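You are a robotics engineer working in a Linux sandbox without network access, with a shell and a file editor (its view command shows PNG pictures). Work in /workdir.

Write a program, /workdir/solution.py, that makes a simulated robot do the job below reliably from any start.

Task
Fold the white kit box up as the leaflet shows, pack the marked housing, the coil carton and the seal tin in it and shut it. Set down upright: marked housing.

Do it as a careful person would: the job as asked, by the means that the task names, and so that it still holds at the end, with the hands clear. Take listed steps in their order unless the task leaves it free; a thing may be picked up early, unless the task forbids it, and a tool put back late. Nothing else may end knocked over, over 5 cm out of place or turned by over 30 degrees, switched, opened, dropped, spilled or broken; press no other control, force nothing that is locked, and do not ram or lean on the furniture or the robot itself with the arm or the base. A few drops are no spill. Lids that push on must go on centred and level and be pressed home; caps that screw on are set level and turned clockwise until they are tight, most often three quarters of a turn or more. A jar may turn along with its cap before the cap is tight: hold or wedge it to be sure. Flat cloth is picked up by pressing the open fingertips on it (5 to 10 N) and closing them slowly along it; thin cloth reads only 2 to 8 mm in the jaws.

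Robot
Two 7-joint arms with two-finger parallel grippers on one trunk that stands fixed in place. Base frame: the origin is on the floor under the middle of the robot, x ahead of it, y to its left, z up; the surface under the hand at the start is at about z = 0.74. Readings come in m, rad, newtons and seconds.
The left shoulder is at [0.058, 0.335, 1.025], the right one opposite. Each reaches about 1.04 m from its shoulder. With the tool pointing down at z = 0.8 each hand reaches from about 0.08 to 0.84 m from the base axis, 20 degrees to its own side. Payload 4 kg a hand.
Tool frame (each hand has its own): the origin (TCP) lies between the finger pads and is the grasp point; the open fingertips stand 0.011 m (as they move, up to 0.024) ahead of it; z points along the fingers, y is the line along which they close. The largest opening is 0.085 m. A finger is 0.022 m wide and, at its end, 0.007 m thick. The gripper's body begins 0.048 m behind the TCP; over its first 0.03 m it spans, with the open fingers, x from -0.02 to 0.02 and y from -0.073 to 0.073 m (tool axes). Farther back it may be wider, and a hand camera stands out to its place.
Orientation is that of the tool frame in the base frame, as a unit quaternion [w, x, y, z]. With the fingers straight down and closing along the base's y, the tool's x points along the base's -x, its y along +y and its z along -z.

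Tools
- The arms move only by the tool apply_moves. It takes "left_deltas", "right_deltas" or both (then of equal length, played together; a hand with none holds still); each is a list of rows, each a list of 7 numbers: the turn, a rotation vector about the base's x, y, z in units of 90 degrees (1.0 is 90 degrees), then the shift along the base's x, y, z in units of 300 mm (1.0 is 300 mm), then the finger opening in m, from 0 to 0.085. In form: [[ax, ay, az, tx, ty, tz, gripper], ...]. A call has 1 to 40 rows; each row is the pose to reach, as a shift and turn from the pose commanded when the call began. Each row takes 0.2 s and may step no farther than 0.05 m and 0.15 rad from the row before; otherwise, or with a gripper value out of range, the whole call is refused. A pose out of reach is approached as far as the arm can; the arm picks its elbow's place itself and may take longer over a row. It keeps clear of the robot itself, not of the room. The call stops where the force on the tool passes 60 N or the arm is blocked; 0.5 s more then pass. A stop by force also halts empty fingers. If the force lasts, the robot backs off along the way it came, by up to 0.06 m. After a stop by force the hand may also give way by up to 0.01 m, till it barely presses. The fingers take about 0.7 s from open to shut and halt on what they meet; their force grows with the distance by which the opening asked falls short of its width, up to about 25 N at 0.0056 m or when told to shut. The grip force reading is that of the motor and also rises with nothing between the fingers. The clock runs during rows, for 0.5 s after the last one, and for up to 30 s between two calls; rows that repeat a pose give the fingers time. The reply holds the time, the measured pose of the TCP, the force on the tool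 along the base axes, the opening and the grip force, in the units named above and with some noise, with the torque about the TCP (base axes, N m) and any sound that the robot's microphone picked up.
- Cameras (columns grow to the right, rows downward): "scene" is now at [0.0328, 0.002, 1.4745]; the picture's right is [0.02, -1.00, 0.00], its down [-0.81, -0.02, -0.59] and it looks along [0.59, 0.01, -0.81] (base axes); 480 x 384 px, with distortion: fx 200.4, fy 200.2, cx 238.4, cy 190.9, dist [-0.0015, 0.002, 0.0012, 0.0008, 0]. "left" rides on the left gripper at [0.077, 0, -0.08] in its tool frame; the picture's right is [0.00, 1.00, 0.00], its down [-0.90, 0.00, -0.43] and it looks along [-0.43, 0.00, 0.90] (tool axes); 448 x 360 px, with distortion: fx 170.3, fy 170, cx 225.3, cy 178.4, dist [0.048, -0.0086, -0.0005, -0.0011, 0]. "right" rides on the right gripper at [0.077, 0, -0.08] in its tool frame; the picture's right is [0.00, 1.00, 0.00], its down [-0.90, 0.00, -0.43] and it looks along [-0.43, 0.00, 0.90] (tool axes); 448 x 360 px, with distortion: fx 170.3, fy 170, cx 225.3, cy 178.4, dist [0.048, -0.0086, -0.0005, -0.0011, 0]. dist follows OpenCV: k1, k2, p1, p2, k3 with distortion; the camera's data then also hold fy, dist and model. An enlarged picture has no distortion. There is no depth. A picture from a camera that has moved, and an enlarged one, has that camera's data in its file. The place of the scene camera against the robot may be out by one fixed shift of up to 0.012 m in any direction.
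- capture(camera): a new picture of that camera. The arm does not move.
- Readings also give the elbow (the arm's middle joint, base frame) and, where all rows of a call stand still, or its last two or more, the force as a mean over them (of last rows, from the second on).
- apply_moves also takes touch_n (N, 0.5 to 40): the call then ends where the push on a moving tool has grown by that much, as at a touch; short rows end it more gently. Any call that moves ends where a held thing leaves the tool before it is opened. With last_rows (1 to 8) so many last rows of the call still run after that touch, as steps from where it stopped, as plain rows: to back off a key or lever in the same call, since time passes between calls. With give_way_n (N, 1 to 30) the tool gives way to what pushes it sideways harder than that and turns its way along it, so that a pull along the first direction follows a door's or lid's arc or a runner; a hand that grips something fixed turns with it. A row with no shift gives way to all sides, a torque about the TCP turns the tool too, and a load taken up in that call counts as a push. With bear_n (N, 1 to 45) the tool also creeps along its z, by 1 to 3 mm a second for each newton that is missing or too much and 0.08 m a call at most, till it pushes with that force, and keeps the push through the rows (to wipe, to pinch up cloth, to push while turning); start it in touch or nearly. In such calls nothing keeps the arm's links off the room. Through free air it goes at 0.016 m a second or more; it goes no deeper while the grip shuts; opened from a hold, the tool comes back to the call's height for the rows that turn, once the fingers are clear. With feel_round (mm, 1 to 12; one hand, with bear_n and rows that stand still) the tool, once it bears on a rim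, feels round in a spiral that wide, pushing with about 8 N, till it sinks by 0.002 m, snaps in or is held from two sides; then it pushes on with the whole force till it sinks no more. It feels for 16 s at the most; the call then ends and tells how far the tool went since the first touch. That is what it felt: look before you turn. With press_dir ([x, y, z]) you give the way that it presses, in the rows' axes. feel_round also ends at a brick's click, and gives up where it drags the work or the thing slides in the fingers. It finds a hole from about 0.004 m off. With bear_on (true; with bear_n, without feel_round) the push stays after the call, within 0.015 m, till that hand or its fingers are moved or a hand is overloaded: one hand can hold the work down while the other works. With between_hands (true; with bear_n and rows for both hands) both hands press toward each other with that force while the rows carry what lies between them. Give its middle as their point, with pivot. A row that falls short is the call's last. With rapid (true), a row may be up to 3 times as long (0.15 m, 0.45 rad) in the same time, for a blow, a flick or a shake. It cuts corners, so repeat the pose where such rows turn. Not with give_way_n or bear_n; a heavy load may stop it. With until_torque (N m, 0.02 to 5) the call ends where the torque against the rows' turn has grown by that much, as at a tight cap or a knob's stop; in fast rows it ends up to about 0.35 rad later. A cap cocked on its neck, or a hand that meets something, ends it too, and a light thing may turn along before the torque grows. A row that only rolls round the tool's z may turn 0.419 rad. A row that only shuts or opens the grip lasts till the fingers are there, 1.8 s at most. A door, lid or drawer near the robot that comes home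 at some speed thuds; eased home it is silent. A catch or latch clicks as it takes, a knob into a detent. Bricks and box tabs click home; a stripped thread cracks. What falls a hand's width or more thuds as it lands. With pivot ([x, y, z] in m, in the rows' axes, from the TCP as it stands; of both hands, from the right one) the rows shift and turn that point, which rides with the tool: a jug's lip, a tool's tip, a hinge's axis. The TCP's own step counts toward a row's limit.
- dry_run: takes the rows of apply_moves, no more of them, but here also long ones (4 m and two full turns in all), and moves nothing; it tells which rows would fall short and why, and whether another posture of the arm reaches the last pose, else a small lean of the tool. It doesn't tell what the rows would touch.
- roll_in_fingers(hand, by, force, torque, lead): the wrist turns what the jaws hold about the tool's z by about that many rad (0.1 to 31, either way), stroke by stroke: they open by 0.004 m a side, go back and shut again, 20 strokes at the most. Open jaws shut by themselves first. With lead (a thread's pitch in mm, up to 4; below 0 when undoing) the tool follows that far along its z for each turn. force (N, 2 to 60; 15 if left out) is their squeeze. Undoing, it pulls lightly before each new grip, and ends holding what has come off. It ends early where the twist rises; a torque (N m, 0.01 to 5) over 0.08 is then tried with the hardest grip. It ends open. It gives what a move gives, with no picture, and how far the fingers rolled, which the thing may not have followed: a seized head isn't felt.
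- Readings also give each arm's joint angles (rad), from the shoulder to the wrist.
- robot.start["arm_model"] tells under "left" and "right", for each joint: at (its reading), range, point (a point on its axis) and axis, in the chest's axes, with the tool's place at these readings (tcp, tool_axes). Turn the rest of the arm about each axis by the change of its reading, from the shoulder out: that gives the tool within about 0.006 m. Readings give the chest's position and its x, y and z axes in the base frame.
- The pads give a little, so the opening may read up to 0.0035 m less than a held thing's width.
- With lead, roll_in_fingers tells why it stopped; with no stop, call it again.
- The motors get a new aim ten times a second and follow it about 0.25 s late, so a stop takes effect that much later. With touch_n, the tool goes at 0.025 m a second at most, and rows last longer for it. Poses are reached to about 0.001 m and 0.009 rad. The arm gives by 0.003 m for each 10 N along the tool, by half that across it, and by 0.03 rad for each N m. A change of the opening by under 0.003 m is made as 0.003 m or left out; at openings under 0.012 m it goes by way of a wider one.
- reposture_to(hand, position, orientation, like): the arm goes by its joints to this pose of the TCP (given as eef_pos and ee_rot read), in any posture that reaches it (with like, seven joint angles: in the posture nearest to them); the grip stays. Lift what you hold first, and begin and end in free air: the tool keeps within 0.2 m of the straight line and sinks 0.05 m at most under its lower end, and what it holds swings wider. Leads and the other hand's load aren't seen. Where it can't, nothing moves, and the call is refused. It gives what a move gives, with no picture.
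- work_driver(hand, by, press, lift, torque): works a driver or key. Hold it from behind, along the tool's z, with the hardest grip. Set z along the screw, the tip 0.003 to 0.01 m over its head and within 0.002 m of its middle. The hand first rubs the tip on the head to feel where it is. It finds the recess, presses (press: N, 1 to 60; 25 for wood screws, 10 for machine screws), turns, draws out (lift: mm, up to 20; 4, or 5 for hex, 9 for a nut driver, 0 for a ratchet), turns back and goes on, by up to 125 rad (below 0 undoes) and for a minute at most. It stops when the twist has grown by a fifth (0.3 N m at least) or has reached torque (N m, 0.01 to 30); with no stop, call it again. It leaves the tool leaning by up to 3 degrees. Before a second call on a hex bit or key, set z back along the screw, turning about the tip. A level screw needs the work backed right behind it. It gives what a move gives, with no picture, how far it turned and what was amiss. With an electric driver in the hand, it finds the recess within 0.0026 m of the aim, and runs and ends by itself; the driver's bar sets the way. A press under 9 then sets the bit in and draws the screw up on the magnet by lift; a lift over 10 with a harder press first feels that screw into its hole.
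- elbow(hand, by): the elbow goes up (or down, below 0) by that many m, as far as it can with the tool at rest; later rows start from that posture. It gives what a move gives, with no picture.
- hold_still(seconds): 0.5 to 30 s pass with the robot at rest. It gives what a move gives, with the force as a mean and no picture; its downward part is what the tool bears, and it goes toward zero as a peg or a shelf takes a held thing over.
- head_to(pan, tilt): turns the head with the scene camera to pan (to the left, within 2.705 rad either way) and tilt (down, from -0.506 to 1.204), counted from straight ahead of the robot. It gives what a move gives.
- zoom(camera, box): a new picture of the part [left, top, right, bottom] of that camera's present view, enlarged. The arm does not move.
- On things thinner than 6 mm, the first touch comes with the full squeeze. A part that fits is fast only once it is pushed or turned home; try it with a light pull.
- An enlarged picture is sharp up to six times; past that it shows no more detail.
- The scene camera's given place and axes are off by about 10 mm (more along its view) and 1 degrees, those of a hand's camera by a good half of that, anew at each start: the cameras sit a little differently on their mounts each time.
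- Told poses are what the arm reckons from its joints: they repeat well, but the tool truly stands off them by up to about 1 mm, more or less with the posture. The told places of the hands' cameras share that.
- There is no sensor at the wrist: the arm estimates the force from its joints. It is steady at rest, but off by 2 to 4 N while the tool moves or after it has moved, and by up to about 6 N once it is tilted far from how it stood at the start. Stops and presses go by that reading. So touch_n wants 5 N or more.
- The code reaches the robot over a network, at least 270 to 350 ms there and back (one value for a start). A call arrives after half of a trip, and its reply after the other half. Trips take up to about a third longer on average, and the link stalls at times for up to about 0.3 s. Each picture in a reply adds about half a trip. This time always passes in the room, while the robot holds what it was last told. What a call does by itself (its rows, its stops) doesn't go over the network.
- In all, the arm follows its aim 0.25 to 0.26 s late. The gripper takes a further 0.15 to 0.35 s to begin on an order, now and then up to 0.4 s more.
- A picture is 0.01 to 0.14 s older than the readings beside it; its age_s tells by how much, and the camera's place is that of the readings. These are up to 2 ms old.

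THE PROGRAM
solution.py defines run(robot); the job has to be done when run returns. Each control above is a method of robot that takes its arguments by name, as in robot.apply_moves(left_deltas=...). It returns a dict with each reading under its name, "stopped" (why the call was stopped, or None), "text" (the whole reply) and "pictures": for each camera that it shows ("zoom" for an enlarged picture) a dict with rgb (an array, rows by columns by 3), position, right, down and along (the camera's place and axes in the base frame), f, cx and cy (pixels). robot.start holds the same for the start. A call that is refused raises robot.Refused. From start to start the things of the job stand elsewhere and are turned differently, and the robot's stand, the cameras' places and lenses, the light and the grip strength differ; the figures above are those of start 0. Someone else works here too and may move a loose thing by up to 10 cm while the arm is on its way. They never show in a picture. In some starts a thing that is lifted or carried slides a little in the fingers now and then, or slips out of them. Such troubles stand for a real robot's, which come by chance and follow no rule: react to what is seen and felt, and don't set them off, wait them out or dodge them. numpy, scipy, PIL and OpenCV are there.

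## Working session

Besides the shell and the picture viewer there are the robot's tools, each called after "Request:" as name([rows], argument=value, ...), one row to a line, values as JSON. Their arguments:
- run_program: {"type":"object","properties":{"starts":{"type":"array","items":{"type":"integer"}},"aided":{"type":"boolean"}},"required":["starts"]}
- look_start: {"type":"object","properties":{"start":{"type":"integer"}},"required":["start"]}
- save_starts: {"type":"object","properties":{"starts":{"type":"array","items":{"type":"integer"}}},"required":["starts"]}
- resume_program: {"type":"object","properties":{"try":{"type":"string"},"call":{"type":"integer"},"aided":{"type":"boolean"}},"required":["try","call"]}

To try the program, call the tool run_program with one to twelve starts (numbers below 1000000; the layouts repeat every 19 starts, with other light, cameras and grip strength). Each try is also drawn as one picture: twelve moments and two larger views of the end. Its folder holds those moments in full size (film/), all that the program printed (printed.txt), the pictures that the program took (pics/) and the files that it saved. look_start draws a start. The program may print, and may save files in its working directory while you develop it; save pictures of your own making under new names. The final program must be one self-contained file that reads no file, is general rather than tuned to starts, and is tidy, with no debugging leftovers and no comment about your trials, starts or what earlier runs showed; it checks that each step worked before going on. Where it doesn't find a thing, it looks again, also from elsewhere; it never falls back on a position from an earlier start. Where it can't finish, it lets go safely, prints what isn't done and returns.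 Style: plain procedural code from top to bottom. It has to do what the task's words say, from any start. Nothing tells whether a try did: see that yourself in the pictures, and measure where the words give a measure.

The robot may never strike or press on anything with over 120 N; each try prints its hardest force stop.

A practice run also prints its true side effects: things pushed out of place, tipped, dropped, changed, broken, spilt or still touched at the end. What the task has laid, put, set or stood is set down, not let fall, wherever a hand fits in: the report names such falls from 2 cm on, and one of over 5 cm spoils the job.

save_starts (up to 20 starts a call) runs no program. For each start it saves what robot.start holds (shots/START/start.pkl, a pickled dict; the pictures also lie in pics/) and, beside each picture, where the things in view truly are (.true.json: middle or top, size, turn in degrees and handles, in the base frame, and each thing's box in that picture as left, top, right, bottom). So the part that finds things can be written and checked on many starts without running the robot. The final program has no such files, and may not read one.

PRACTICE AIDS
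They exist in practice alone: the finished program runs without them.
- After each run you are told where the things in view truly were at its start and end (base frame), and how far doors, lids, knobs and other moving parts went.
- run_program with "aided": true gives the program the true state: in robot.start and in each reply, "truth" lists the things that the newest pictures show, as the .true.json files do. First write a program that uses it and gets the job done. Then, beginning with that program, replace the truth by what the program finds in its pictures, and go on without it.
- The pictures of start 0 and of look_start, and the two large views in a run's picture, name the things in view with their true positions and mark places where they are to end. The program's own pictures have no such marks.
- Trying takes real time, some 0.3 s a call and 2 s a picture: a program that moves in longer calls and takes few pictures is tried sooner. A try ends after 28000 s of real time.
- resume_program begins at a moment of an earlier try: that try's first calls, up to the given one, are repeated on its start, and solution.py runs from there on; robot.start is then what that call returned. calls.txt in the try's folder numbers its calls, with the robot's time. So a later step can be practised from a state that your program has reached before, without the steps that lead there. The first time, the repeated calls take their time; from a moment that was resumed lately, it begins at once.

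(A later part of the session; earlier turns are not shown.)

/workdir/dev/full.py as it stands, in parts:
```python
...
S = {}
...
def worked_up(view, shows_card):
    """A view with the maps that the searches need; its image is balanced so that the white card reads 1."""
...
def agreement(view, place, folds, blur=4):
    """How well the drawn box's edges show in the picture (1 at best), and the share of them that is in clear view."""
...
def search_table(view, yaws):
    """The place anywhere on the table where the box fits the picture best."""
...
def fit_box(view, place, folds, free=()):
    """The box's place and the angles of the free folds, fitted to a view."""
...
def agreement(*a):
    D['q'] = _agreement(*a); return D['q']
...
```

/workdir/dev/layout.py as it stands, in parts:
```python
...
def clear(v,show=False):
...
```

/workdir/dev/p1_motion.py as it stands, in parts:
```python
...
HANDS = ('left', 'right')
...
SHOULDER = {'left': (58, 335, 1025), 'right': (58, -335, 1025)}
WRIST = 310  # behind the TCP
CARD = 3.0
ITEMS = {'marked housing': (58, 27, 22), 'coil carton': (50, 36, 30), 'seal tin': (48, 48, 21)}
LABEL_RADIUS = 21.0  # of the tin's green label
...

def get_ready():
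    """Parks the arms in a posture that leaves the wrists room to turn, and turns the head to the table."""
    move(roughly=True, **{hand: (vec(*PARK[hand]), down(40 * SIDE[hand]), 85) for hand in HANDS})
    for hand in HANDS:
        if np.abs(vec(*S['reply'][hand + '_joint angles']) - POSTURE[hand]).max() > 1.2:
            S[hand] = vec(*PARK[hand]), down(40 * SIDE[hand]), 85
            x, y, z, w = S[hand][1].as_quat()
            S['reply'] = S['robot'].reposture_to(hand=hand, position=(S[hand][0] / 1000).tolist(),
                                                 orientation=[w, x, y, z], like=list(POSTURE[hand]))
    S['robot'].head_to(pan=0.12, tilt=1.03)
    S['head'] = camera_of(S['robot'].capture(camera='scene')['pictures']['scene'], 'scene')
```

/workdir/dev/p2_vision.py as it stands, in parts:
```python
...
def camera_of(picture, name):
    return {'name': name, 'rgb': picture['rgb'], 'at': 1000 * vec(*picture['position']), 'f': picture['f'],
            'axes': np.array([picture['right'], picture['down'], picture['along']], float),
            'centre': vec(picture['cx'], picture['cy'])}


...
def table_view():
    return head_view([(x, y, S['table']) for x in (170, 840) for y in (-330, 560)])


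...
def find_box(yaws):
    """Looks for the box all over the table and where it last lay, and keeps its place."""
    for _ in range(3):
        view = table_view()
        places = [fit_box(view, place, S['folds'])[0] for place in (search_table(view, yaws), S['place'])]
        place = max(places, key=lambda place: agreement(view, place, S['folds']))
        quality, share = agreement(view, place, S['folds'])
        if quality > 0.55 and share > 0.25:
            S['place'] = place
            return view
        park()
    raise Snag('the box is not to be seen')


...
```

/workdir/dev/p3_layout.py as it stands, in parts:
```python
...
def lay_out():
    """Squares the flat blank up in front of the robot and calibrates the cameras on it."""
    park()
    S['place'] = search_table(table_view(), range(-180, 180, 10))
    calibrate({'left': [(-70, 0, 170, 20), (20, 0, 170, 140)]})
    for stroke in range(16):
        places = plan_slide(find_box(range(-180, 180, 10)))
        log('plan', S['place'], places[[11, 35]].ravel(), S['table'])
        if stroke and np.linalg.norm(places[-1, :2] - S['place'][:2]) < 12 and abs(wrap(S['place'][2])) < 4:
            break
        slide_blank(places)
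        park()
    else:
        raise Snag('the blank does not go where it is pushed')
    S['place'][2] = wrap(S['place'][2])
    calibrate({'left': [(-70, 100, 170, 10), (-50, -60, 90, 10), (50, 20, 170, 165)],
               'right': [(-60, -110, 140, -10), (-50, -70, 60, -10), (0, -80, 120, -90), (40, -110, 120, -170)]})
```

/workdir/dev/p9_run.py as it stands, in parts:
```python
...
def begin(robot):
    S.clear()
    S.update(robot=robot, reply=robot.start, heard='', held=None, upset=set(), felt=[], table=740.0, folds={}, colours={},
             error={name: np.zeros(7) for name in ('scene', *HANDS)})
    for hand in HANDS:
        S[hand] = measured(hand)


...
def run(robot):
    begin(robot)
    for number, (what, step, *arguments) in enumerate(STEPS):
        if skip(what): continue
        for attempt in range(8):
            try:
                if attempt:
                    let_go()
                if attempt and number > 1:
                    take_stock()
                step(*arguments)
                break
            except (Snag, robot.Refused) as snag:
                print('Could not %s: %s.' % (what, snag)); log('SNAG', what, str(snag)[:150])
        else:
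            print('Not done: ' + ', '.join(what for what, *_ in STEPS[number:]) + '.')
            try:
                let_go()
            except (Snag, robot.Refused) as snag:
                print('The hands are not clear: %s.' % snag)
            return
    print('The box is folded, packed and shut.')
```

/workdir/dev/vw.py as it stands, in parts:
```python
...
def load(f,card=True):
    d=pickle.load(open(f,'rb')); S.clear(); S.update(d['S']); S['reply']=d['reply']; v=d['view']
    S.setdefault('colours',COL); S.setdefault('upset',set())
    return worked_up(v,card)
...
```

```bash
cd /workdir; cat dev/p5_pack.py dev/p6_lid.py; cat dev/sum.sh
```

```text
# ---------------------------------------------------------------- packing

# The ways to grip each item, the best first: its width between the fingers, and the line they close along in its own axes.
GRIPS = {'marked housing': [(28, (0, 1, 0)), (60, (1, 0, 0)), (32, (0, 0, 1))],
         'coil carton': [(50, (1, 0, 0)), (36, (0, 1, 0)), (30, (0, 0, 1))],
         'seal tin': [(48, (*cs(angle), 0)) for angle in (90, 45, 0, 135)] + [(21, (0, 0, 1))]}
GRIP_HEIGHT = {'marked housing': 7, 'coil carton': 11, 'seal tin': 7}  # of the fingertips
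# Each item's place in the box, and the hand's yaws that suit there.
SPOTS = {'marked housing': (-6, 3, [-90]), 'coil carton': (-46, 4, [0, -180]), 'seal tin': (40, 4, [0])}
CARRY = 52  # a carried item's height over the table: just clear of the walls
TIPPING_YAW = -70  # at which the hand can lean far over to stand an item up


def heading(way):
    return np.degrees(np.arctan2(way[1], way[0]))


def azimuth(at):
    return heading(vec(*at[:2]) - SHOULDER['right'][:2])


def easy_yaw(at, yaw):
    """Of a yaw and its opposite, the one that the right wrist can take over a place."""
    most = azimuth(at) - 10
    return most - (most - yaw) % 180


def over(at, yaw, height, gap, lean=0):
    """The right hand's pose over a place, leaning back as far as its reach asks."""
    stretch = (np.linalg.norm(vec(*at[:2]) - SHOULDER['right'][:2]) - 700) / 5
    turn = down(yaw, stretch, azimuth(at) + 180) if stretch > lean else down(yaw, lean, yaw + 180)
    return base_pose((*at[:2], S['table'] + height), turn, gap)


def hover(at, yaw, height):
    """Takes the open right hand over a place, turning it the way round that its wrist can take."""
    lifted, goal = raised('right', height), over(at, yaw, height, 85)
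    turn = yaw + 90 - heading(lifted[1].apply([0, 1, 0]))
    move(right=[lifted, ((lifted[0] + goal[0]) / 2, about_z(turn / 2) * lifted[1], 85), goal])


def find_item(name):
    """Roughly where an item stands: seen by the head, or else by the right hand from over the table."""
    for _ in range(2):
        at = spot(table_view(), name)
        if at is not None:
            return at
        park()
    for station in ((330, -130), (560, -130), S['place'][:2]):
        hover(station, azimuth(station) - 40, 160)
        at = spot(take('right', (0, 0, 448, 360), False), name)
        if at is not None:
            return at
    raise Snag('the %s is not to be seen' % name)


def hand_view():
    return take('right', (56, 45, 392, 315), False)


def is_level(turn):
    return turn.apply([0, 0, 1])[2] > cs(12)[0]


def sight(name, at, yaw, floor, upset):
    """An item's middle and turn, measured from above. Where it may have tumbled or glare hides it, the hand looks from several sides."""
    views, lie = [], None
    for aside_by in (0, 60, 120, 170):
        hover(at, easy_yaw(at, yaw - aside_by), 90 if upset else 75)
        views.append(hand_view())
        lie = lie or fit_standing(views[-1], name, floor, upset); item_log('sight', name, lie)
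        if lie and (name == 'seal tin' or not upset):
            break
        seen = spot(views[-1], name)
        at = at if seen is None else seen
    else:
        lie = fit_tumbled(views, name, at) or lie; item_log('tumbled', name, lie)
    if not lie:
        raise Snag('the %s is not to be seen whole' % name)
    return (lie[0], about_z(azimuth(lie[0]) - 12)) if name == 'seal tin' and is_level(lie[1]) else lie


def in_box(at):
    x, y, _ = to_box((*at[:2], 0))
    return abs(x) < 80 and abs(y) < 57


def obstacles(view, name):
    """Circles (x, y, radius) that cover the other items, the box's raised panels and what the fingers have come down on."""
    others = {other: spot(view, other) for other in ITEMS if other != name}
    rims = np.concatenate([np.linspace(under, np.roll(under, -1, 0), 12).reshape(-1, 3) for under, _ in folded(S['folds']).values()])
    return ([(*at, ITEMS[other][0] / 2) for other, at in others.items() if at is not None]
            + [(x, y, 6) for x, y, _ in to_base(rims)[rims[:, 2] > 8]] + S['felt'])


def finger_places(middle, width, line):
    return middle[:2] + np.outer((-1, 1), cs(heading(line))) * (width / 2 + 12)


def best_grip(name, middle, turn, circles):
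    """The first grip whose line lies level and that leaves room for both fingers, or else the one that comes nearest to it."""
    def merit(grip):
        fingers = finger_places(middle, *grip)
        room = min([13] + [np.linalg.norm(fingers - (x, y), axis=1).min() - radius for x, y, radius in circles])
        return room - 60 * max(0, abs(grip[1][2]) - 0.2)

    return max(((width, turn.apply(line)) for width, line in GRIPS[name]), key=merit)


def check_grip():
    if not -6 < measured('right')[2] - S['held']['width'] < 3:
        raise Snag('the %s is not in the fingers' % S['held']['name'])


def holding(at, turn, height):
    """The right hand's pose that holds the item over a place, with its lowest point so high."""
    points = turn.apply(S['held']['shape'])
    point = vec(*at[:2], S['table'] + height) - (*points.mean(0)[:2], points[:, 2].min())
    return base_pose(point, turn, S['held']['width'] - 12)


def draw_out(name, at, top):
    """Draws an item out of a corner of the box, by the shut fingertips on its top, while the left hand holds the lid down."""
    yaw = azimuth(at) - 12
    park()
    press('left', 0, 158, down(0, 35, 90))
    hover(at, yaw, 90)
    move(right=[over(at, yaw, top + 12, 0)] * 5)
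    move(right=over(at, yaw, top - 20, 0), touch=6); item_log('on top', name)
    x, y, _ = vec(*SPOTS[name][:2], 0) - to_box(at)
    move(step=5, right=[shifted('right', (0, 0, -3)), shifted('right', (x, y, -3))]); item_log('drawn', name)


def pick_up(name, view):
    """Takes an item with the right hand and lifts it. From here until it is set down well, it counts as upset."""
    upset = name in S['upset']
    S['upset'].add(name)
    circles, middle = obstacles(view, name), spot(view, name)
    middle = find_item(name) if middle is None else middle
    floor, play = (CARD, 10) if in_box(middle) else (0, 18)
    yaw = azimuth(middle) - 12
    for _ in range(4):
        before, seen_from = middle, yaw
        middle, turn = sight(name, middle, yaw, floor, upset)
        width, line = best_grip(name, middle, turn, circles)
        yaw = easy_yaw(middle, heading(line) - 90)
        if upset or np.linalg.norm(middle[:2] - before[:2]) < 6 and abs(yaw - seen_from) < 10:
            break
    # The hand can lean far only with its camera on top, so a tumbled item's top should point to the camera's side.
    x, y, z = down(yaw).inv().apply(turn.apply([0, 0, 1]))
    slant = heading((abs(y) - z, x))
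    if slant < -25 and yaw > -85:
        yaw, slant = yaw - 180, -slant
    points = turn.apply(shape_of(name))
    depth = -points[:, 2].min()
    height = max(floor, middle[2] - depth - S['table']) + max(GRIP_HEIGHT[name], depth - 10)
    log('  plan', width, 'yaw %.0f slant %.0f height %.0f' % (yaw, slant, height))

    def at(z, gap):
        return over(middle, yaw, height + z, gap, 10 * (name == 'seal tin' and is_level(turn)))

    hover(middle, yaw, max(75, height + 60))
    move(right=[at(57, width + play)] + [at(44, width + play)] * 2)
    if move(right=at(0, width + play), touch=9):
        S['felt'] += [(x, y, 0) for x, y in finger_places(middle, width, line)]
        if in_box(middle):
            draw_out(name, middle, middle[2] + depth - S['table'])
        raise Snag('the fingers come down on something')
    move(right=[at(0, width - 12)] * 6); item_log('grip', name)
    S['held'] = {'name': name, 'width': width, 'yaw': yaw, 'level': is_level(turn), 'slant': slant, 'from': (middle, S['right'][1]),
                 'shape': S['right'][1].inv().apply(points + (0, 0, depth - max(GRIP_HEIGHT[name], depth - 10)))}
    check_grip()
    move(step=15, right=holding(middle, S['right'][1], CARRY)); item_log('lift', name)
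    check_grip()


def set_down(at, turn):
    """Carries the held item to a place, lowers it until it stands and lets go."""
    name = S['held']['name']
    move(step=25, right=holding(at, turn, CARRY)); item_log('carried', name)
    check_grip()
    touched = move(right=holding(at, turn, -15), touch=6); item_log('down', name)
    check_grip()
    if not touched or S['right'][0][2] - holding(at, turn, 0)[0][2] > 17:
        raise Snag('the %s does not come to stand' % name)
    move(right=[(*S['right'][:2], S['held']['width'] + 6)] * 5)
    S['held'] = None
    move(step=15, right=raised('right', 75)); item_log('released', name)


def free_place(view, near, back):
    """A place on the table that is free in a view and out of the work's way, for a hand whose body leans a given way."""
    hue = from_above(view, cv2.GaussianBlur(view['image'], (0, 0), 1)) / view['wood']
    bare = (hue.max(2) < 1.17 * hue.min(2)) & (hue[..., 1] < 1.5) & (from_above(view, view['clear']) > 0.5)
    to_work = np.min([np.linalg.norm(GRID - point[:2], axis=2) for point in to_base(working_room())], 0)
    room = np.minimum(distances(~bare), to_work)
    room = np.minimum(room, room_at(room, GRID + 110 * back))
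    reach = np.linalg.norm(GRID + WRIST * back - SHOULDER['right'][:2], axis=2)
    cost = np.linalg.norm(GRID - near, axis=2) + 20 * np.maximum(0, 70 - room) + 20 * np.maximum(0, np.abs(reach - 480) - 180)
    return GRID[np.unravel_index(cost.argmin(), cost.shape)]


def put_aside(view):
    """Sets the held item down in the open. A tumbled one is turned toward upright, so that it settles on its next face."""
    held = S['held']
    lean = 0 if held['level'] else np.clip(held['slant'], -25, 55)
    free = free_place(view, tips('right')[:2], cs(lean)[1] * vec(*cs(TIPPING_YAW))); log('  clearing', held['name'], free, lean)
    if held['level']:
        set_down(free, about_z(min(0, azimuth(free) - 10 - held['yaw'])) * S['right'][1])
        S['upset'].remove(held['name'])
    else:
        move(right=holding(held['from'][0], about_z((TIPPING_YAW - held['yaw']) / 2) * S['right'][1], CARRY))
        set_down(free, down(TIPPING_YAW, lean, TIPPING_YAW))
    park()


def clear_room():
    """Moves items that lie where the fingers will work."""
    for name, size in ITEMS.items():
        view = table_view()
        at = spot(view, name)
        if at is not None and np.linalg.norm(to_base(working_room())[:, :2] - at, axis=1).min() < size[0] / 2:
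            park()
            view = table_view()
            pick_up(name, view)
            put_aside(view)


def upright(view):
    """Does the housing show its yellow cap on its top?"""
    body = cv2.morphologyEx(item_colour(view, 'marked housing'), cv2.MORPH_OPEN, np.ones((5, 5)))
    if not body.any():
        return False
    body = cv2.fillConvexPoly(body, cv2.convexHull(cv2.findNonZero(body)), 1); log('  cap', (cap_colour(view) * body).sum() / body.sum())
    return (cap_colour(view) * body).sum() > 0.05 * body.sum()


def pack(name):
    """Puts an item in its place in the box. One that has tumbled, or can only be taken the wrong way round, is first put aside."""
    x, y, yaws = SPOTS[name]
    for _ in range(6):
        view = table_view()
        pick_up(name, view)
        if S['held']['level'] and S['held']['width'] == GRIPS[name][0][0]:
            break
        put_aside(view)
    else:
        raise Snag('the %s cannot be gripped the right way' % name)
    yaw = S['held']['yaw']
    turn = about_z(min(yaws, key=lambda goal: abs(goal - yaw)) - yaw) * S['right'][1]
    move(step=25, right=holding(to_base((x, y, 0)), about_z(S['place'][2]) * turn, CARRY))
    check_grip()
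    look()
    set_down(to_base((x, y, 0)), about_z(S['place'][2]) * turn)
    if name == 'marked housing' and not upright(hand_view()):
        raise Snag('the housing does not stand upright')
    park()
    look()
    at = find_item(name); log('  packed', to_box((*at, 0))[:2])
    if not in_box(at):
        raise Snag('the %s is not in the box' % name)


# ---------------------------------------------------------------- shutting the lid

def lid(back, top, flap):
    return {'back wall': back, 'lid': top, 'flap': flap}


def on_lid(back, top, along):
    """A point (y, z) of the lid's outer face, so far from its crease, for the angles of the back wall and the lid."""
    return vec(61.5, 1.5) + 43.1 * vec(*cs(back)) + along * vec(*cs(back + top)) + 1.5 * vec(*cs(back + top - 90))


def behind_lid(point, lean, gap, offset):
    """The left hand's pose at a point (y, z) on the box's middle line, its wrist turned away from its stop."""
    return pose((0, *point), down(180, lean, 90), gap, (0, -offset, 0))


def leading_finger(point, lean=50, gap=0):
    return behind_lid(point, lean, gap, -gap / 2 - 7)


def raise_lid():
    """The left hand lifts the lid by its end, gets under it and stands it up."""
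    length = 157.8

    def finger(out, z, lean):
        return behind_lid((61.5 + out, z), lean, 60, 30)

    def arc(angle):
        return finger(length * cs(angle)[0] - 7 - angle / 5, 4.5 + length * cs(angle)[1], 33)

    if fold('back wall') < 20:
        move(left=[raised('left', 90), finger(length + 35, 90, 33), finger(length + 35, 20, 33)])
        move(step=20, left=[finger(length + 22, 6, 33)] + [finger(length + 5, 4.5, 33)] * 2)
        move(step=4, left=[arc(0)] * 2); state('lid push')
        move(step=8, left=[arc(angle) for angle in (2, 4, 7, 10, 14, 18, 23)]); state('lid arc')
        wait(2)
        move(step=20, left=[finger(length + 5, 55, 33), finger(length + 40, 50, 33), finger(length + 60, 110, 45)]); state('lid rel')
    move(left=[raised('left', 110)] + [leading_finger(point) for point in ((288, 110), (288, 60), (258, 16))])
    move(step=12, left=leading_finger((209.5, 15))); state('lid under')
    move(step=12, left=[leading_finger(on_lid(back, 25, 104) - (0, 9 * (back < 50))) for back in (5, 10, 20, 30, 45, 60, 75, 92)])
    state('lid up')
    wait(3)
    S['folds'].update({name: 90 for name in PANELS if name[0] == 'ear'})
    look(lid(91, 27, fold('flap')), lid(5, 0, fold('flap')))
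    if fold('back wall') < 70:
        raise Snag('the lid does not come up')


def shut_lid():
    """The left hand spans the back wall and the lid and lowers the lid, while the right tucks its flap in."""
    def lowered(top, lean=None):
        y, z = on_lid(91, top - 1, 72)
        return behind_lid((y, z), lean or np.degrees(np.arccos((64.5 - y) / 80)), 80, -40)

    def tucking(y, z, lean=10):
        return pose((0, y, z), down(90, lean, -90), 0, (-11, 0, 0))

    # The right hand holds the front wall down; its wrist winds the long way round, so that its camera is out of the lid's way.
    move(right=[raised('right', 110)] + [pose((0, -170, 110), down(yaw)) for yaw in (-90, -180, -270)])
    look()
    press('right', 0, -61, down(90, 22, -90), 26, 47)
    if fold('lid') < 38:
        raise_lid()
        move(step=12, left=leading_finger(on_lid(92, 28, 72), 45))
        move(left=[leading_finger(on_lid(92, 28, 72), 45, gap) for gap in (14, 26, 38, 50, 60, 70, 80, 80)]); state('opened')
        move(step=8, left=[lowered(36, 50), lowered(45, 48)])
    else:
        # A lid that has sprung back from an earlier try stands up already.
        move(left=[raised('left', 150)] + [behind_lid(point, 44, 80, -40) for point in ((220, 150), (150, 110), (95, 90))]); state('behind')
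    move(step=8, left=lowered(52, 44)); state('lid 52')
    move(step=10, right=[tucking(-50, 62, 22)] * 2)
    move(step=20, right=tucking(-85, 64, 12))
    move(step=6, left=[lowered(58, 40), lowered(65)]); state('lid low')
    move(step=4, right=[tucking(y, z) for y, z in ((-72, 62), (-64, 55), (-56, 51), (-46, 50))]); state('flap in')
    move(step=4, left=[lowered(72), lowered(79)]); state('flap down')
    move(step=15, right=[tucking(-60, 52), tucking(-100, 70)]); state('flap left')
    move(step=4, left=[lowered(85), lowered(90)]); state('home')
    wait(5)
    move(step=4, left=[shifted('left', (0, 3, 4)), shifted('left', (0, 6, 12))])
    move(step=20, left=shifted('left', (0, 30, 70)))
    park()
    look(lid(90, 90, 88), lid(88, 80, 95), lid(80, 68, 70), lid(56, 48, 58)); state('shut')
    if fold('back wall') + fold('lid') < 175:
        raise Snag('the lid does not stay shut')
#!/bin/bash
cd /workdir; n=${1:-$(ls -d runs/* | sort | tail -1 | cut -c6-8)}; date
for d in runs/${n}_*; do echo "== ${d#*_}: $(tail -1 $d/log.txt) | $(tail -1 $d/printed.txt | cut -c1-40) | $(grep -E '^  open t' $d/log.txt | grep -oE ' (T|I)=[0-9]+' | tr -d '\n') | arcs $(grep -E '^  (push|arc) t' $d/log.txt | awk '{if($1=="push"){delete a; for(i=3;i<=NF;i++) if(split($i,k,"=")==2) a[k[1]]=k[2]} else {o="none"; for(i=3;i<=NF;i++) if(split($i,k,"=")==2 && k[1]~/^(Ls|Rs|Lw|Rw|Fl)$/ && k[2]-a[k[1]]>2) o=$i; printf "%s ", o}}') | $(grep -E '^  shut t' $d/log.txt | grep -oE ' (B|Lid|Fl)=[0-9]+' | tr -d '\n')"; grep -E "SNAG|ERR|out of reach|clearing" $d/log.txt | cut -c1-170 | uniq -c; done
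```

```bash
cd /workdir; sed -n 116,142p dev/p2_vision.py; cat dev/dbg.py; ls runs | tail -20; ls runs/051_start*/ | head -40
```

```text
    return clear.astype(np.float32)


def worked_up(view, shows_card):
    """A view with the maps that the searches need; its image is balanced so that the white card reads 1."""
    image = cv2.GaussianBlur(view['rgb'].astype(np.float32), (0, 0), 0.6) + 1
    if shows_card:
        S['colours'][view['name']] = colours(image)
    card, wood = S['colours'][view['name']]
    # The head also sees walls in shade; the hands see the table's sheen.
    white = whiteness(image / card, wood / card, 0.6 if view['name'] == 'scene' else 0.85)
    return {**view, 'image': image / card, 'wood': wood / card, 'white': white, 'clear': clear_of_robot(view)}


def take(name, frame, shows_card=True):
    reply = S['robot'].zoom(camera=name, box=[int(edge) for edge in frame])
    return worked_up(camera_of(reply['pictures']['zoom'], name), shows_card)


def head_view(points):
    """The head's picture of a group of base-frame points."""
    size = vec(*S['head']['rgb'].shape[1::-1])
    pixels = project(S['head'], points)
    half = size * np.clip((np.ptp(pixels, axis=0) / size).max(), 1 / 6, 1) / 2
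    middle = np.clip((pixels.min(0) + pixels.max(0)) / 2, half, size - half)
    return take('scene', np.r_[middle - half, middle + half])


# ======================================================== practice wrapper
import pickle, time, traceback
np.set_printoptions(precision=1, suppress=True, linewidth=200)
LOG = []; D = {'n': 0, 'truth': {}, 'saves': {}}
def log(*a):
    LOG.append(' '.join(str(x) for x in a)); open('log.txt', 'w').write('\n'.join(LOG) + '\n')
NAMES = {'left side': ('side', -1), 'right side': ('side', 1), 'left front ear': ('ear', -1, -1), 'right front ear': ('ear', 1, -1), 'left back ear': ('ear', -1, 1), 'right back ear': ('ear', 1, 1), 'front wall': 'front wall', 'wall top': 'wall top', 'inner wall': 'inner wall', 'back wall': 'back wall', 'lid': 'lid', 'lid flap': 'flap', 'left lid wing': ('wing', -1), 'right lid wing': ('wing', 1)}
SHORT = dict(zip(NAMES.values(), 'Ls Rs LFe RFe LBe RBe F T I B Lid Fl Lw Rw'.split()))
PIV = {'left side': (-81.5, 0), 'right side': (81.5, 0), 'front wall': (0, -61.5), 'back wall': (0, 61.5)}
def true_state(r=None):
    T = {t['name']: t for t in (r or S['reply']).get('truth', [])}
    folds = {NAMES[n[14:]]: t['now'] for n, t in T.items() if n[14:] in NAMES}
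    if 'white kit box' not in T: return None, folds, T
    b = T['white kit box']; A = [(0, 0)]; B = [b['centre'][:2]]
    for n, p in PIV.items():
        if 'white kit box ' + n in T: A.append(p); B.append(T['white kit box ' + n]['pivot'][:2])
    A = np.array(A, float); B = 1000 * np.array(B); yaw = b['yaw']
    if len(A) > 2:
        a = (A - A.mean(0)) @ [1, 1j]; c = (B - B.mean(0)) @ [1, 1j]
        yaw += wrap(np.degrees(np.angle((c * a.conj()).sum())) - yaw) * 0.5
    xy = B.mean(0) - about_z(yaw).apply([*A.mean(0), 0])[:2]
    return vec(*xy, yaw), folds, T
def ftxt(f): return ' '.join('%s=%.0f' % (SHORT[k], f[k]) for k in SHORT if k in f and abs(f[k]) > 0.6)
def state(tag=''):
    p, f, T = true_state(); r = S['reply']
    if 'place' not in S: return
    h = ' '.join('%s %s F%s g%.0f' % (k[0].upper(), ','.join('%.0f' % v for v in to_box(tips(k))), ','.join('%.0f' % v for v in about_z(-S['place'][2]).apply(r[k + '_wrist_force'])), measured(k)[2]) for k in HANDS)
    log('  %s t%.0f' % (tag, r['t']), ftxt(f), '' if p is None else 'off %.1f,%.1f,%.1f' % (*to_box([*p[:2], 0])[:2], wrap(p[2] - S['place'][2])), '|', h)
class Spy:
    def __init__(s, robot): s.r = robot; s.start = robot.start; s.Refused = robot.Refused; D['calls'] = 0
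    def __getattr__(s, k):
        def call(**kw):
            r = getattr(s.r, k)(**kw); D['calls'] += 1
            if k == 'zoom' and 'truth' in r: S['reply']['truth'] = r['truth']
            if r.get('stopped') and 'as was asked' not in r['stopped']: log('   STOP', r['stopped'][:70])
            for key in r:
                if 'out of reach' in key or key == 'heard': log('   KEY', key, str(r[key])[:150])
            return r
        return call
_take = take
def take(name, frame, *a):
    v = _take(name, frame, *a); D['n'] += 1
    keep = {k: v[k] for k in ('name', 'rgb', 'at', 'f', 'axes', 'centre')}
    rep = {k: x for k, x in S['reply'].items() if k not in ('pictures', 'text')}
    if D.get('keep'): pickle.dump({'view': keep, 'reply': rep, 'S': {k: x for k, x in S.items() if k not in ('robot', 'reply', 'head', 'held')}}, open('v%03d.pkl' % D['n'], 'wb'))
    return v
def checkpoint(tag):
    D['saves'][tag] = (S['reply']['t'], pickle.dumps({k: ({**x, 'rgb': np.zeros(x['rgb'].shape[:2] + (0,))} if k == 'head' else x) for k, x in S.items() if k not in ('robot', 'reply')}))
    pickle.dump(D['saves'], open('saves.pkl', 'wb'))

_agreement = agreement
def agreement(*a):
    D['q'] = _agreement(*a); return D['q']
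_look = look
def look(*a):
    b = S['place']
    try: _look(*a)
    finally:
        p, f, T = true_state()
        log('  look v%d moved %.1f q%.2f s%.2f' % (D['n'], np.linalg.norm(S['place'][:2] - b[:2]), *D['q']), '' if p is None else 'err %.1f,%.1f,%.1f' % (*to_box([*p[:2], 0])[:2], wrap(p[2] - S['place'][2])), *['%s=%.0f(%s)' % (SHORT[n], fold(n), '%.0f' % f[n] if n in f else '?') for n in (a[0] if a else ())])
def steps(*fs):
    for f in fs:
        checkpoint(f.__name__); log(f.__name__); f()
def item_views():
    v = table_view()
    for n in ITEMS:
        at = spot(v, n); log(n, at)
        for z, yaw in ((110, -10), (60, -90)):
            move(right=base_pose((*at, S['table'] + z), down(yaw), 85), roughly=True); take('right', (56, 0, 392, 270))
        head_view([(*at, 750)])
    park()
def item_log(tag, name, place=0):
    t = true_state()[2].get(name); txt = ''
    if t is not None:
        c = 1000 * vec(*t['centre']); p, q, g = measured('right')
        if place is None: txt = 'NONE res %.1f' % np.abs(D.get('fit', vec(9))).mean()
        elif place: txt = 'err %s tilt %.0f res %.1f' % (vec(*(place[0] - c), (heading(place[1].apply([1, 0, 0])) - t['yaw'] + 90) % 180 - 90), np.degrees(np.arccos(min(1, place[1].apply([0, 0, 1])[2]))), np.abs(D['fit']).mean())
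        else: txt = 'in tool %s' % q.inv().apply(c - p)
        txt += ' box %s yaw %.0f' % (to_box(c), t['yaw'] - S['place'][2]) + ''.join(' %s=%s' % (k, t[k]) for k in t if 'tilt' in k)
    log('  %s %s t%.0f' % (tag, name[-6:], S['reply']['t']), txt, 'g%.1f F%.0f fz%.0f tipz %.1f' % (measured('right')[2], S['reply']['right_grasp_force'], bearing('right'), tips('right')[2] - S['table']))
def skip(what):
    if D.get('from') and what != D['from']: return True
    D['from'] = None
    if what == D.get('until'): raise Exception('until')
    checkpoint(what); log(what.upper()); D['keep'] = what[:4] in ('pack', 'shut')
_run = run
def drop(name, x, y, yaw=None):
    pick_up(name, table_view())
    y0 = S['held']['yaw']
    turn = about_z((min(SPOTS[name][2], key=lambda goal: abs(goal - y0)) if yaw is None else yaw) - y0) * S['right'][1]
    w = S['held']['width']
    move(step=25, right=holding(to_base((x, y, 0)), turn, CARRY))
    move(right=[(*S['right'][:2], w + 16)] * 7); S['held'] = None
    move(right=raised('right', 110)); park(); table_view(); item_log('dropped at %d %d' % (x, y), name)
def job_from(what, until=None):
    keep = dict(S); r = S['robot']
    global begin
    begin = lambda robot: None
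    D['from'] = what; D['until'] = until; _run(r)
def truth_views(name):
    table_view(); t = true_state()[2].get(name)
    if t is None: log('unseen', name); return
    at = 1000 * vec(*t['centre'])[:2]
    for k in (0, 60, 120, 175):
        hover(at, azimuth(at) - 12 - k, 85); hand_view()
    log(name, 'views to', D['n'], t); park()
def with_drops(robot, share=1.0):
    rng = np.random.default_rng(int(1e4 * robot.start['left_eef_pos'][0]) + int(1e4 * abs(robot.start['right_eef_pos'][1])) + int(100 * robot.start['pictures']['scene']['f']))
    done = set()
    def pack_dropping(name):
        if name not in done:
            done.add(name)
            if rng.random() < share:
                x = SPOTS[name][0] + rng.uniform(-35, 35); y = -58 + rng.uniform(-25, 35)
                drop(name, x, y, min(SPOTS[name][2], key=abs) - rng.uniform(-5, 30))
        pack(name)
    for i, st in enumerate(STEPS):
        if st[1] is pack: STEPS[i] = (st[0], pack_dropping, st[2])
    _run(Spy(robot))
051_start62
051_start63
052_start59
053_start59
054_start59
055_start64
055_start65
055_start66
055_start67
055_start68
055_start69
055_start70
055_start71
055_start72
055_start73
056_start70
057_start69
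058_start67
059_start66
060_start66
runs/051_start39/:
calls.txt
film
film.png
log.txt
pics
printed.txt
saves.pkl
solution.py
v001.pkl
v002.pkl
v003.pkl
v004.pkl
v005.pkl
v006.pkl
v007.pkl
v008.pkl
v009.pkl
v010.pkl
v011.pkl
v012.pkl
v013.pkl
v014.pkl
v015.pkl
v016.pkl
v017.pkl
v018.pkl
v019.pkl
v020.pkl
v021.pkl
v022.pkl
v023.pkl
v024.pkl
v025.pkl
v026.pkl
v027.pkl
v028.pkl
v029.pkl
v030.pkl
v031.pkl
```

```bash
cd /workdir; cat dev/vw.py; cat > dev/w24.py <<'EOF'
import sys, glob, pickle
sys.path.insert(0, '/workdir/dev')
from full import *
for f in sorted(glob.glob('/workdir/runs/0*_start*/v001.pkl'))[-45:]:
    d = pickle.load(open(f, 'rb'))
    if d['S'].get('folds') or d['view']['name'] != 'scene' or 'place' in d['S']: continue
    S.clear(); S.update(d['S']); S['reply'] = d['reply']
    v = worked_up(d['view'], True)
    p0 = search_table(v, range(-180, 180, 10))
    p = fit_box(v, p0, {})[0]
    print(f[14:26], p0, p, '%.2f %.2f' % agreement(v, p, {}))
EOF
python3 dev/mk.py JOB; python3 dev/w24.py
```

```text
import sys,time,glob; sys.path.insert(0,'/workdir/dev')
from full import *
COL={}
def load(f,card=True):
    d=pickle.load(open(f,'rb')); S.clear(); S.update(d['S']); S['reply']=d['reply']; v=d['view']
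    S.setdefault('colours',COL); S.setdefault('upset',set())
    return worked_up(v,card)
def show(v,place=None,folds=None):
    a=(255*np.clip(v['image'][...,::-1]*0.85,0,1)).astype('uint8')
    b=np.dstack([v['white'],v['white'],drawn(v,place,folds or {}) if place is not None else v['white']]); b=(255*b*(0.4+0.6*v['clear'][...,None])).astype('uint8')
    e=cv2.Canny((v['clear']*255).astype('uint8'),50,100)>0; a[e]=(0,255,0)
    return cv2.resize(np.hstack([a,b]),(960,384))
def sheet(I,c=2):
    while len(I)%c: I.append(I[0]*0)
    cv2.imwrite('/workdir/pics/a.png',np.vstack([np.hstack(I[i:i+c]) for i in range(0,len(I),c)]))
def files(run,start='*'): return sorted(glob.glob('/workdir/runs/%03d_start%s/v*.pkl'%(run,start)))
044_start26/ [380. 204.  20.] [379.6 202.7  20. ] 0.94 1.00
044_start29/ [408. 124.   0.] [403.  124.6  -2.4] 0.98 1.00
044_start30/ [612. 208. 170.] [607.1 209.8 174.2] 1.06 1.00
044_start31/ [468. 144.   0.] [461.1 140.1  -3.4] 0.95 1.00
044_start32/ [392. 160.  20.] [393.1 160.5  20.9] 0.97 1.00
045_start38/ [ 556.   76. -150.] [ 551.6   74.8 -147.9] 1.01 1.00
045_start39/ [340.  68. -10.] [340.4  69.1  -5.9] 1.00 1.00
045_start40/ [392. 236. -10.] [394.6 234.8  -8.8] 1.06 1.00
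045_start41/ [508. 156.  60.] [505.1 154.6  57.7] 1.02 1.00
045_start43/ [ 496.   44. -130.] [ 497.4   42.2 -126.5] 0.95 1.00
045_start45/ [396. 208.  20.] [388.9 207.9  18.6] 0.78 1.00
045_start46/ [ 368.  176. -180.] [ 371.4  176.1 -184. ] 1.02 1.00
045_start47/ [464. 280. -10.] [456.8 275.7 -14. ] 0.96 1.00
045_start52/ [364. 140. -10.] [363.8 140.2 -10.9] 0.99 1.00
045_start53/ [508. 144. -20.] [509.1 141.2 -15. ] 1.00 1.00
045_start54/ [372. 180.  20.] [373.  181.2  23.6] 0.94 1.00
045_start55/ [424.  88.  20.] [420.8  87.3  16.7] 1.00 1.00
046_start39/ [340.  68. -10.] [340.3  69.1  -5.9] 1.00 1.00
046_start41/ [508. 156.  60.] [505.1 154.9  57.6] 1.02 1.00
046_start47/ [464. 280. -10.] [456.8 275.7 -14. ] 0.96 1.00
046_start53/ [508. 144. -20.] [508.4 141.5 -15.1] 1.00 1.00
046_start55/ [424.  88.  20.] [420.8  87.3  16.7] 1.00 1.00
047_start39/ [340.  68. -10.] [340.4  69.1  -5.9] 1.00 1.00
047_start47/ [464. 280. -10.] [456.8 275.7 -14. ] 0.96 1.00
047_start53/ [508. 144. -20.] [509.1 141.2 -15. ] 1.00 1.00
047_start56/ [460. 204. -10.] [460.4 200.4  -5.5] 1.05 1.00
047_start59/ [420. 248. -10.] [417.4 244.5  -9.3] 0.94 1.00
047_start61/ [472. 176.   0.] [476.  176.4   3.7] 1.05 1.00
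051_start39/ [340.  68. -10.] [340.4  69.1  -5.9] 1.00 1.00
051_start47/ [464. 280. -10.] [456.8 275.7 -14. ] 0.96 1.00
051_start56/ [460. 204. -10.] [459.7 201.1  -5.6] 1.04 1.00
051_start57/ [ 596.   76. -150.] [ 580.3   85.2 -145.6] 0.86 1.00
051_start59/ [420. 248. -10.] [416.9 241.6  -9.3] 0.93 1.00
051_start60/ [516. 140.  60.] [512.1 136.6  57.1] 0.99 1.00
051_start62/ [ 496.   60. -130.] [ 493.7   58.7 -125.7] 0.98 1.00
051_start63/ [408. 188.  40.] [404.8 184.6  36.9] 0.98 1.00
```

```bash
cd /workdir; python3 - <<'EOF'
import re
def sub(f, a, b):
    s = open(f).read(); assert s.count(a) == 1, (f, a, s.count(a)); open(f, 'w').write(s.replace(a, b))
sub('dev/p6_lid.py', "# A lid that has sprung back from an earlier try stands up already.", "# A lid that has sprung back stands up already.")
sub('dev/p1_motion.py', "WRIST = 310  # behind the TCP\n", "WRIST = 310  # behind the TCP\nPAN, TILT = 0.12, 1.03  # the head's, in rad\n")
sub('dev/p1_motion.py', """    S['robot'].head_to(pan=0.12, tilt=1.03)
    S['head'] = camera_of(S['robot'].capture(camera='scene')['pictures']['scene'], 'scene')
""", """    turn_head(PAN)
""")
sub('dev/p1_motion.py', '''def get_ready():
''', '''def turn_head(pan):
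    if pan != S['pan']:
        S['robot'].head_to(pan=pan, tilt=TILT)
        S['pan'], S['head'] = pan, camera_of(S['robot'].capture(camera='scene')['pictures']['scene'], 'scene')


def get_ready():
''')
sub('dev/p2_vision.py', '''    """Looks for the box all over the table and where it last lay, and keeps its place."""
    for _ in range(3):
        view = table_view()
        places = [fit_box(view, place, S['folds'])[0] for place in (search_table(view, yaws), S['place'])]
''', '''    """Looks for the box all over the table and where it last lay, if need be with the head turned, and keeps its place."""
    for pan in (PAN, PAN, PAN + 0.35, PAN - 0.35):
        turn_head(pan)
        view = table_view()
        turn_head(PAN)
        places = [fit_box(view, place, S['folds'])[0] for place in (search_table(view, yaws), S['place']) if place is not None]
''')
sub('dev/p3_layout.py', "    S['place'] = search_table(table_view(), range(-180, 180, 10))\n", "    find_box(range(-180, 180, 10))\n")
sub('dev/p9_run.py', """    S.update(robot=robot, reply=robot.start, heard='', held=None, upset=set(), felt=[], table=740.0, folds={}, colours={},
             error={name: np.zeros(7) for name in ('scene', *HANDS)})""",
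"""    S.update(robot=robot, reply=robot.start, heard='', pan=None, held=None, upset=set(), felt=[], table=740.0,
             place=None, folds={}, colours={}, error={name: np.zeros(7) for name in ('scene', *HANDS)})""")
sub('dev/p9_run.py', "            except (Snag, robot.Refused) as snag:\n                print('Could not", "            except (Snag, robot.Refused, ValueError) as snag:\n                print('Could not")
sub('dev/dbg.py', "if 'place' not in S: return", "if S.get('place') is None: return")
EOF
python3 dev/mk.py; grep -nE "D\[|log\(|state\(|skip|debug|TODO|trial|start [0-9]|earlier" solution.py; python3 -m pyflakes solution.py 2>&1 | head; awk '{ if (length($0) > 140) print FILENAME": "FNR": "length($0) }' solution.py; wc solution.py; python3 -c "import solution"
```

```text
426:        shape = from_above(view, drawn(view, (*GRID[row, column], yaw), S['folds']))
430:        best.append((score.max(), *GRID[np.unravel_index(score.argmax(), score.shape)], yaw))
563:        blobs = [(stats[i, 4], *GRID[labels == i].mean(0)) for i in range(1, count) if stats[i, 4] > 25 and stats[i, 2:4].max() < 26]
670:    white = (from_above(view, view['clear'] * view['white']) > 0.7) & ~blank & (GRID[..., 0] > S['place'][0])
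679:    ahead = np.abs(GRID[0, :, 1] - 170) < 200
680:    return np.median(GRID[top[:, ahead].argmax(0), 0, 0]) + 8, distances(leaflet), distances(items)
684:    cells = np.clip(np.round((points[..., :2] - GRID[0, 0]) / 4).astype(int), 0, np.array(room.shape) - 1)
1184:    return GRID[np.unravel_index(cost.argmin(), cost.shape)]
python3.13: No module named pyflakes
 1396  8467 63755 solution.py
```

```bash
cd /workdir; cat > dev/lint.py <<'EOF'
import ast, builtins
src = open('/workdir/solution.py').read(); t = ast.parse(src)
top = {n.name for n in t.body if isinstance(n, (ast.FunctionDef, ast.ClassDef))}
for n in t.body:
    if isinstance(n, ast.Assign): top |= {x.id for tt in n.targets for x in ast.walk(tt) if isinstance(x, ast.Name)}
    if isinstance(n, (ast.Import, ast.ImportFrom)): top |= {(a.asname or a.name) for a in n.names}
loads = {x.id for x in ast.walk(t) if isinstance(x, ast.Name) and isinstance(x.ctx, ast.Load)}
print('unused top', top - loads)
for f in t.body:
    if isinstance(f, ast.FunctionDef):
        st = {x.id for x in ast.walk(f) if isinstance(x, ast.Name) and isinstance(x.ctx, ast.Store)} | {a.arg for x in ast.walk(f) if isinstance(x, ast.arguments) for a in x.args + [y for y in (x.vararg, x.kwarg) if y]} | {x.name for x in ast.walk(f) if isinstance(x, (ast.FunctionDef, ast.ExceptHandler)) and x is not f and x.name}
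        ld = {x.id for x in ast.walk(f) if isinstance(x, ast.Name) and isinstance(x.ctx, ast.Load)}
        if st - ld - {'_'}: print(f.name, 'unused', st - ld - {'_'})
        if ld - st - top - set(dir(builtins)): print(f.name, 'undefined', ld - st - top - set(dir(builtins)))
EOF
python3 dev/lint.py
```

```text
unused top {'run'}
```

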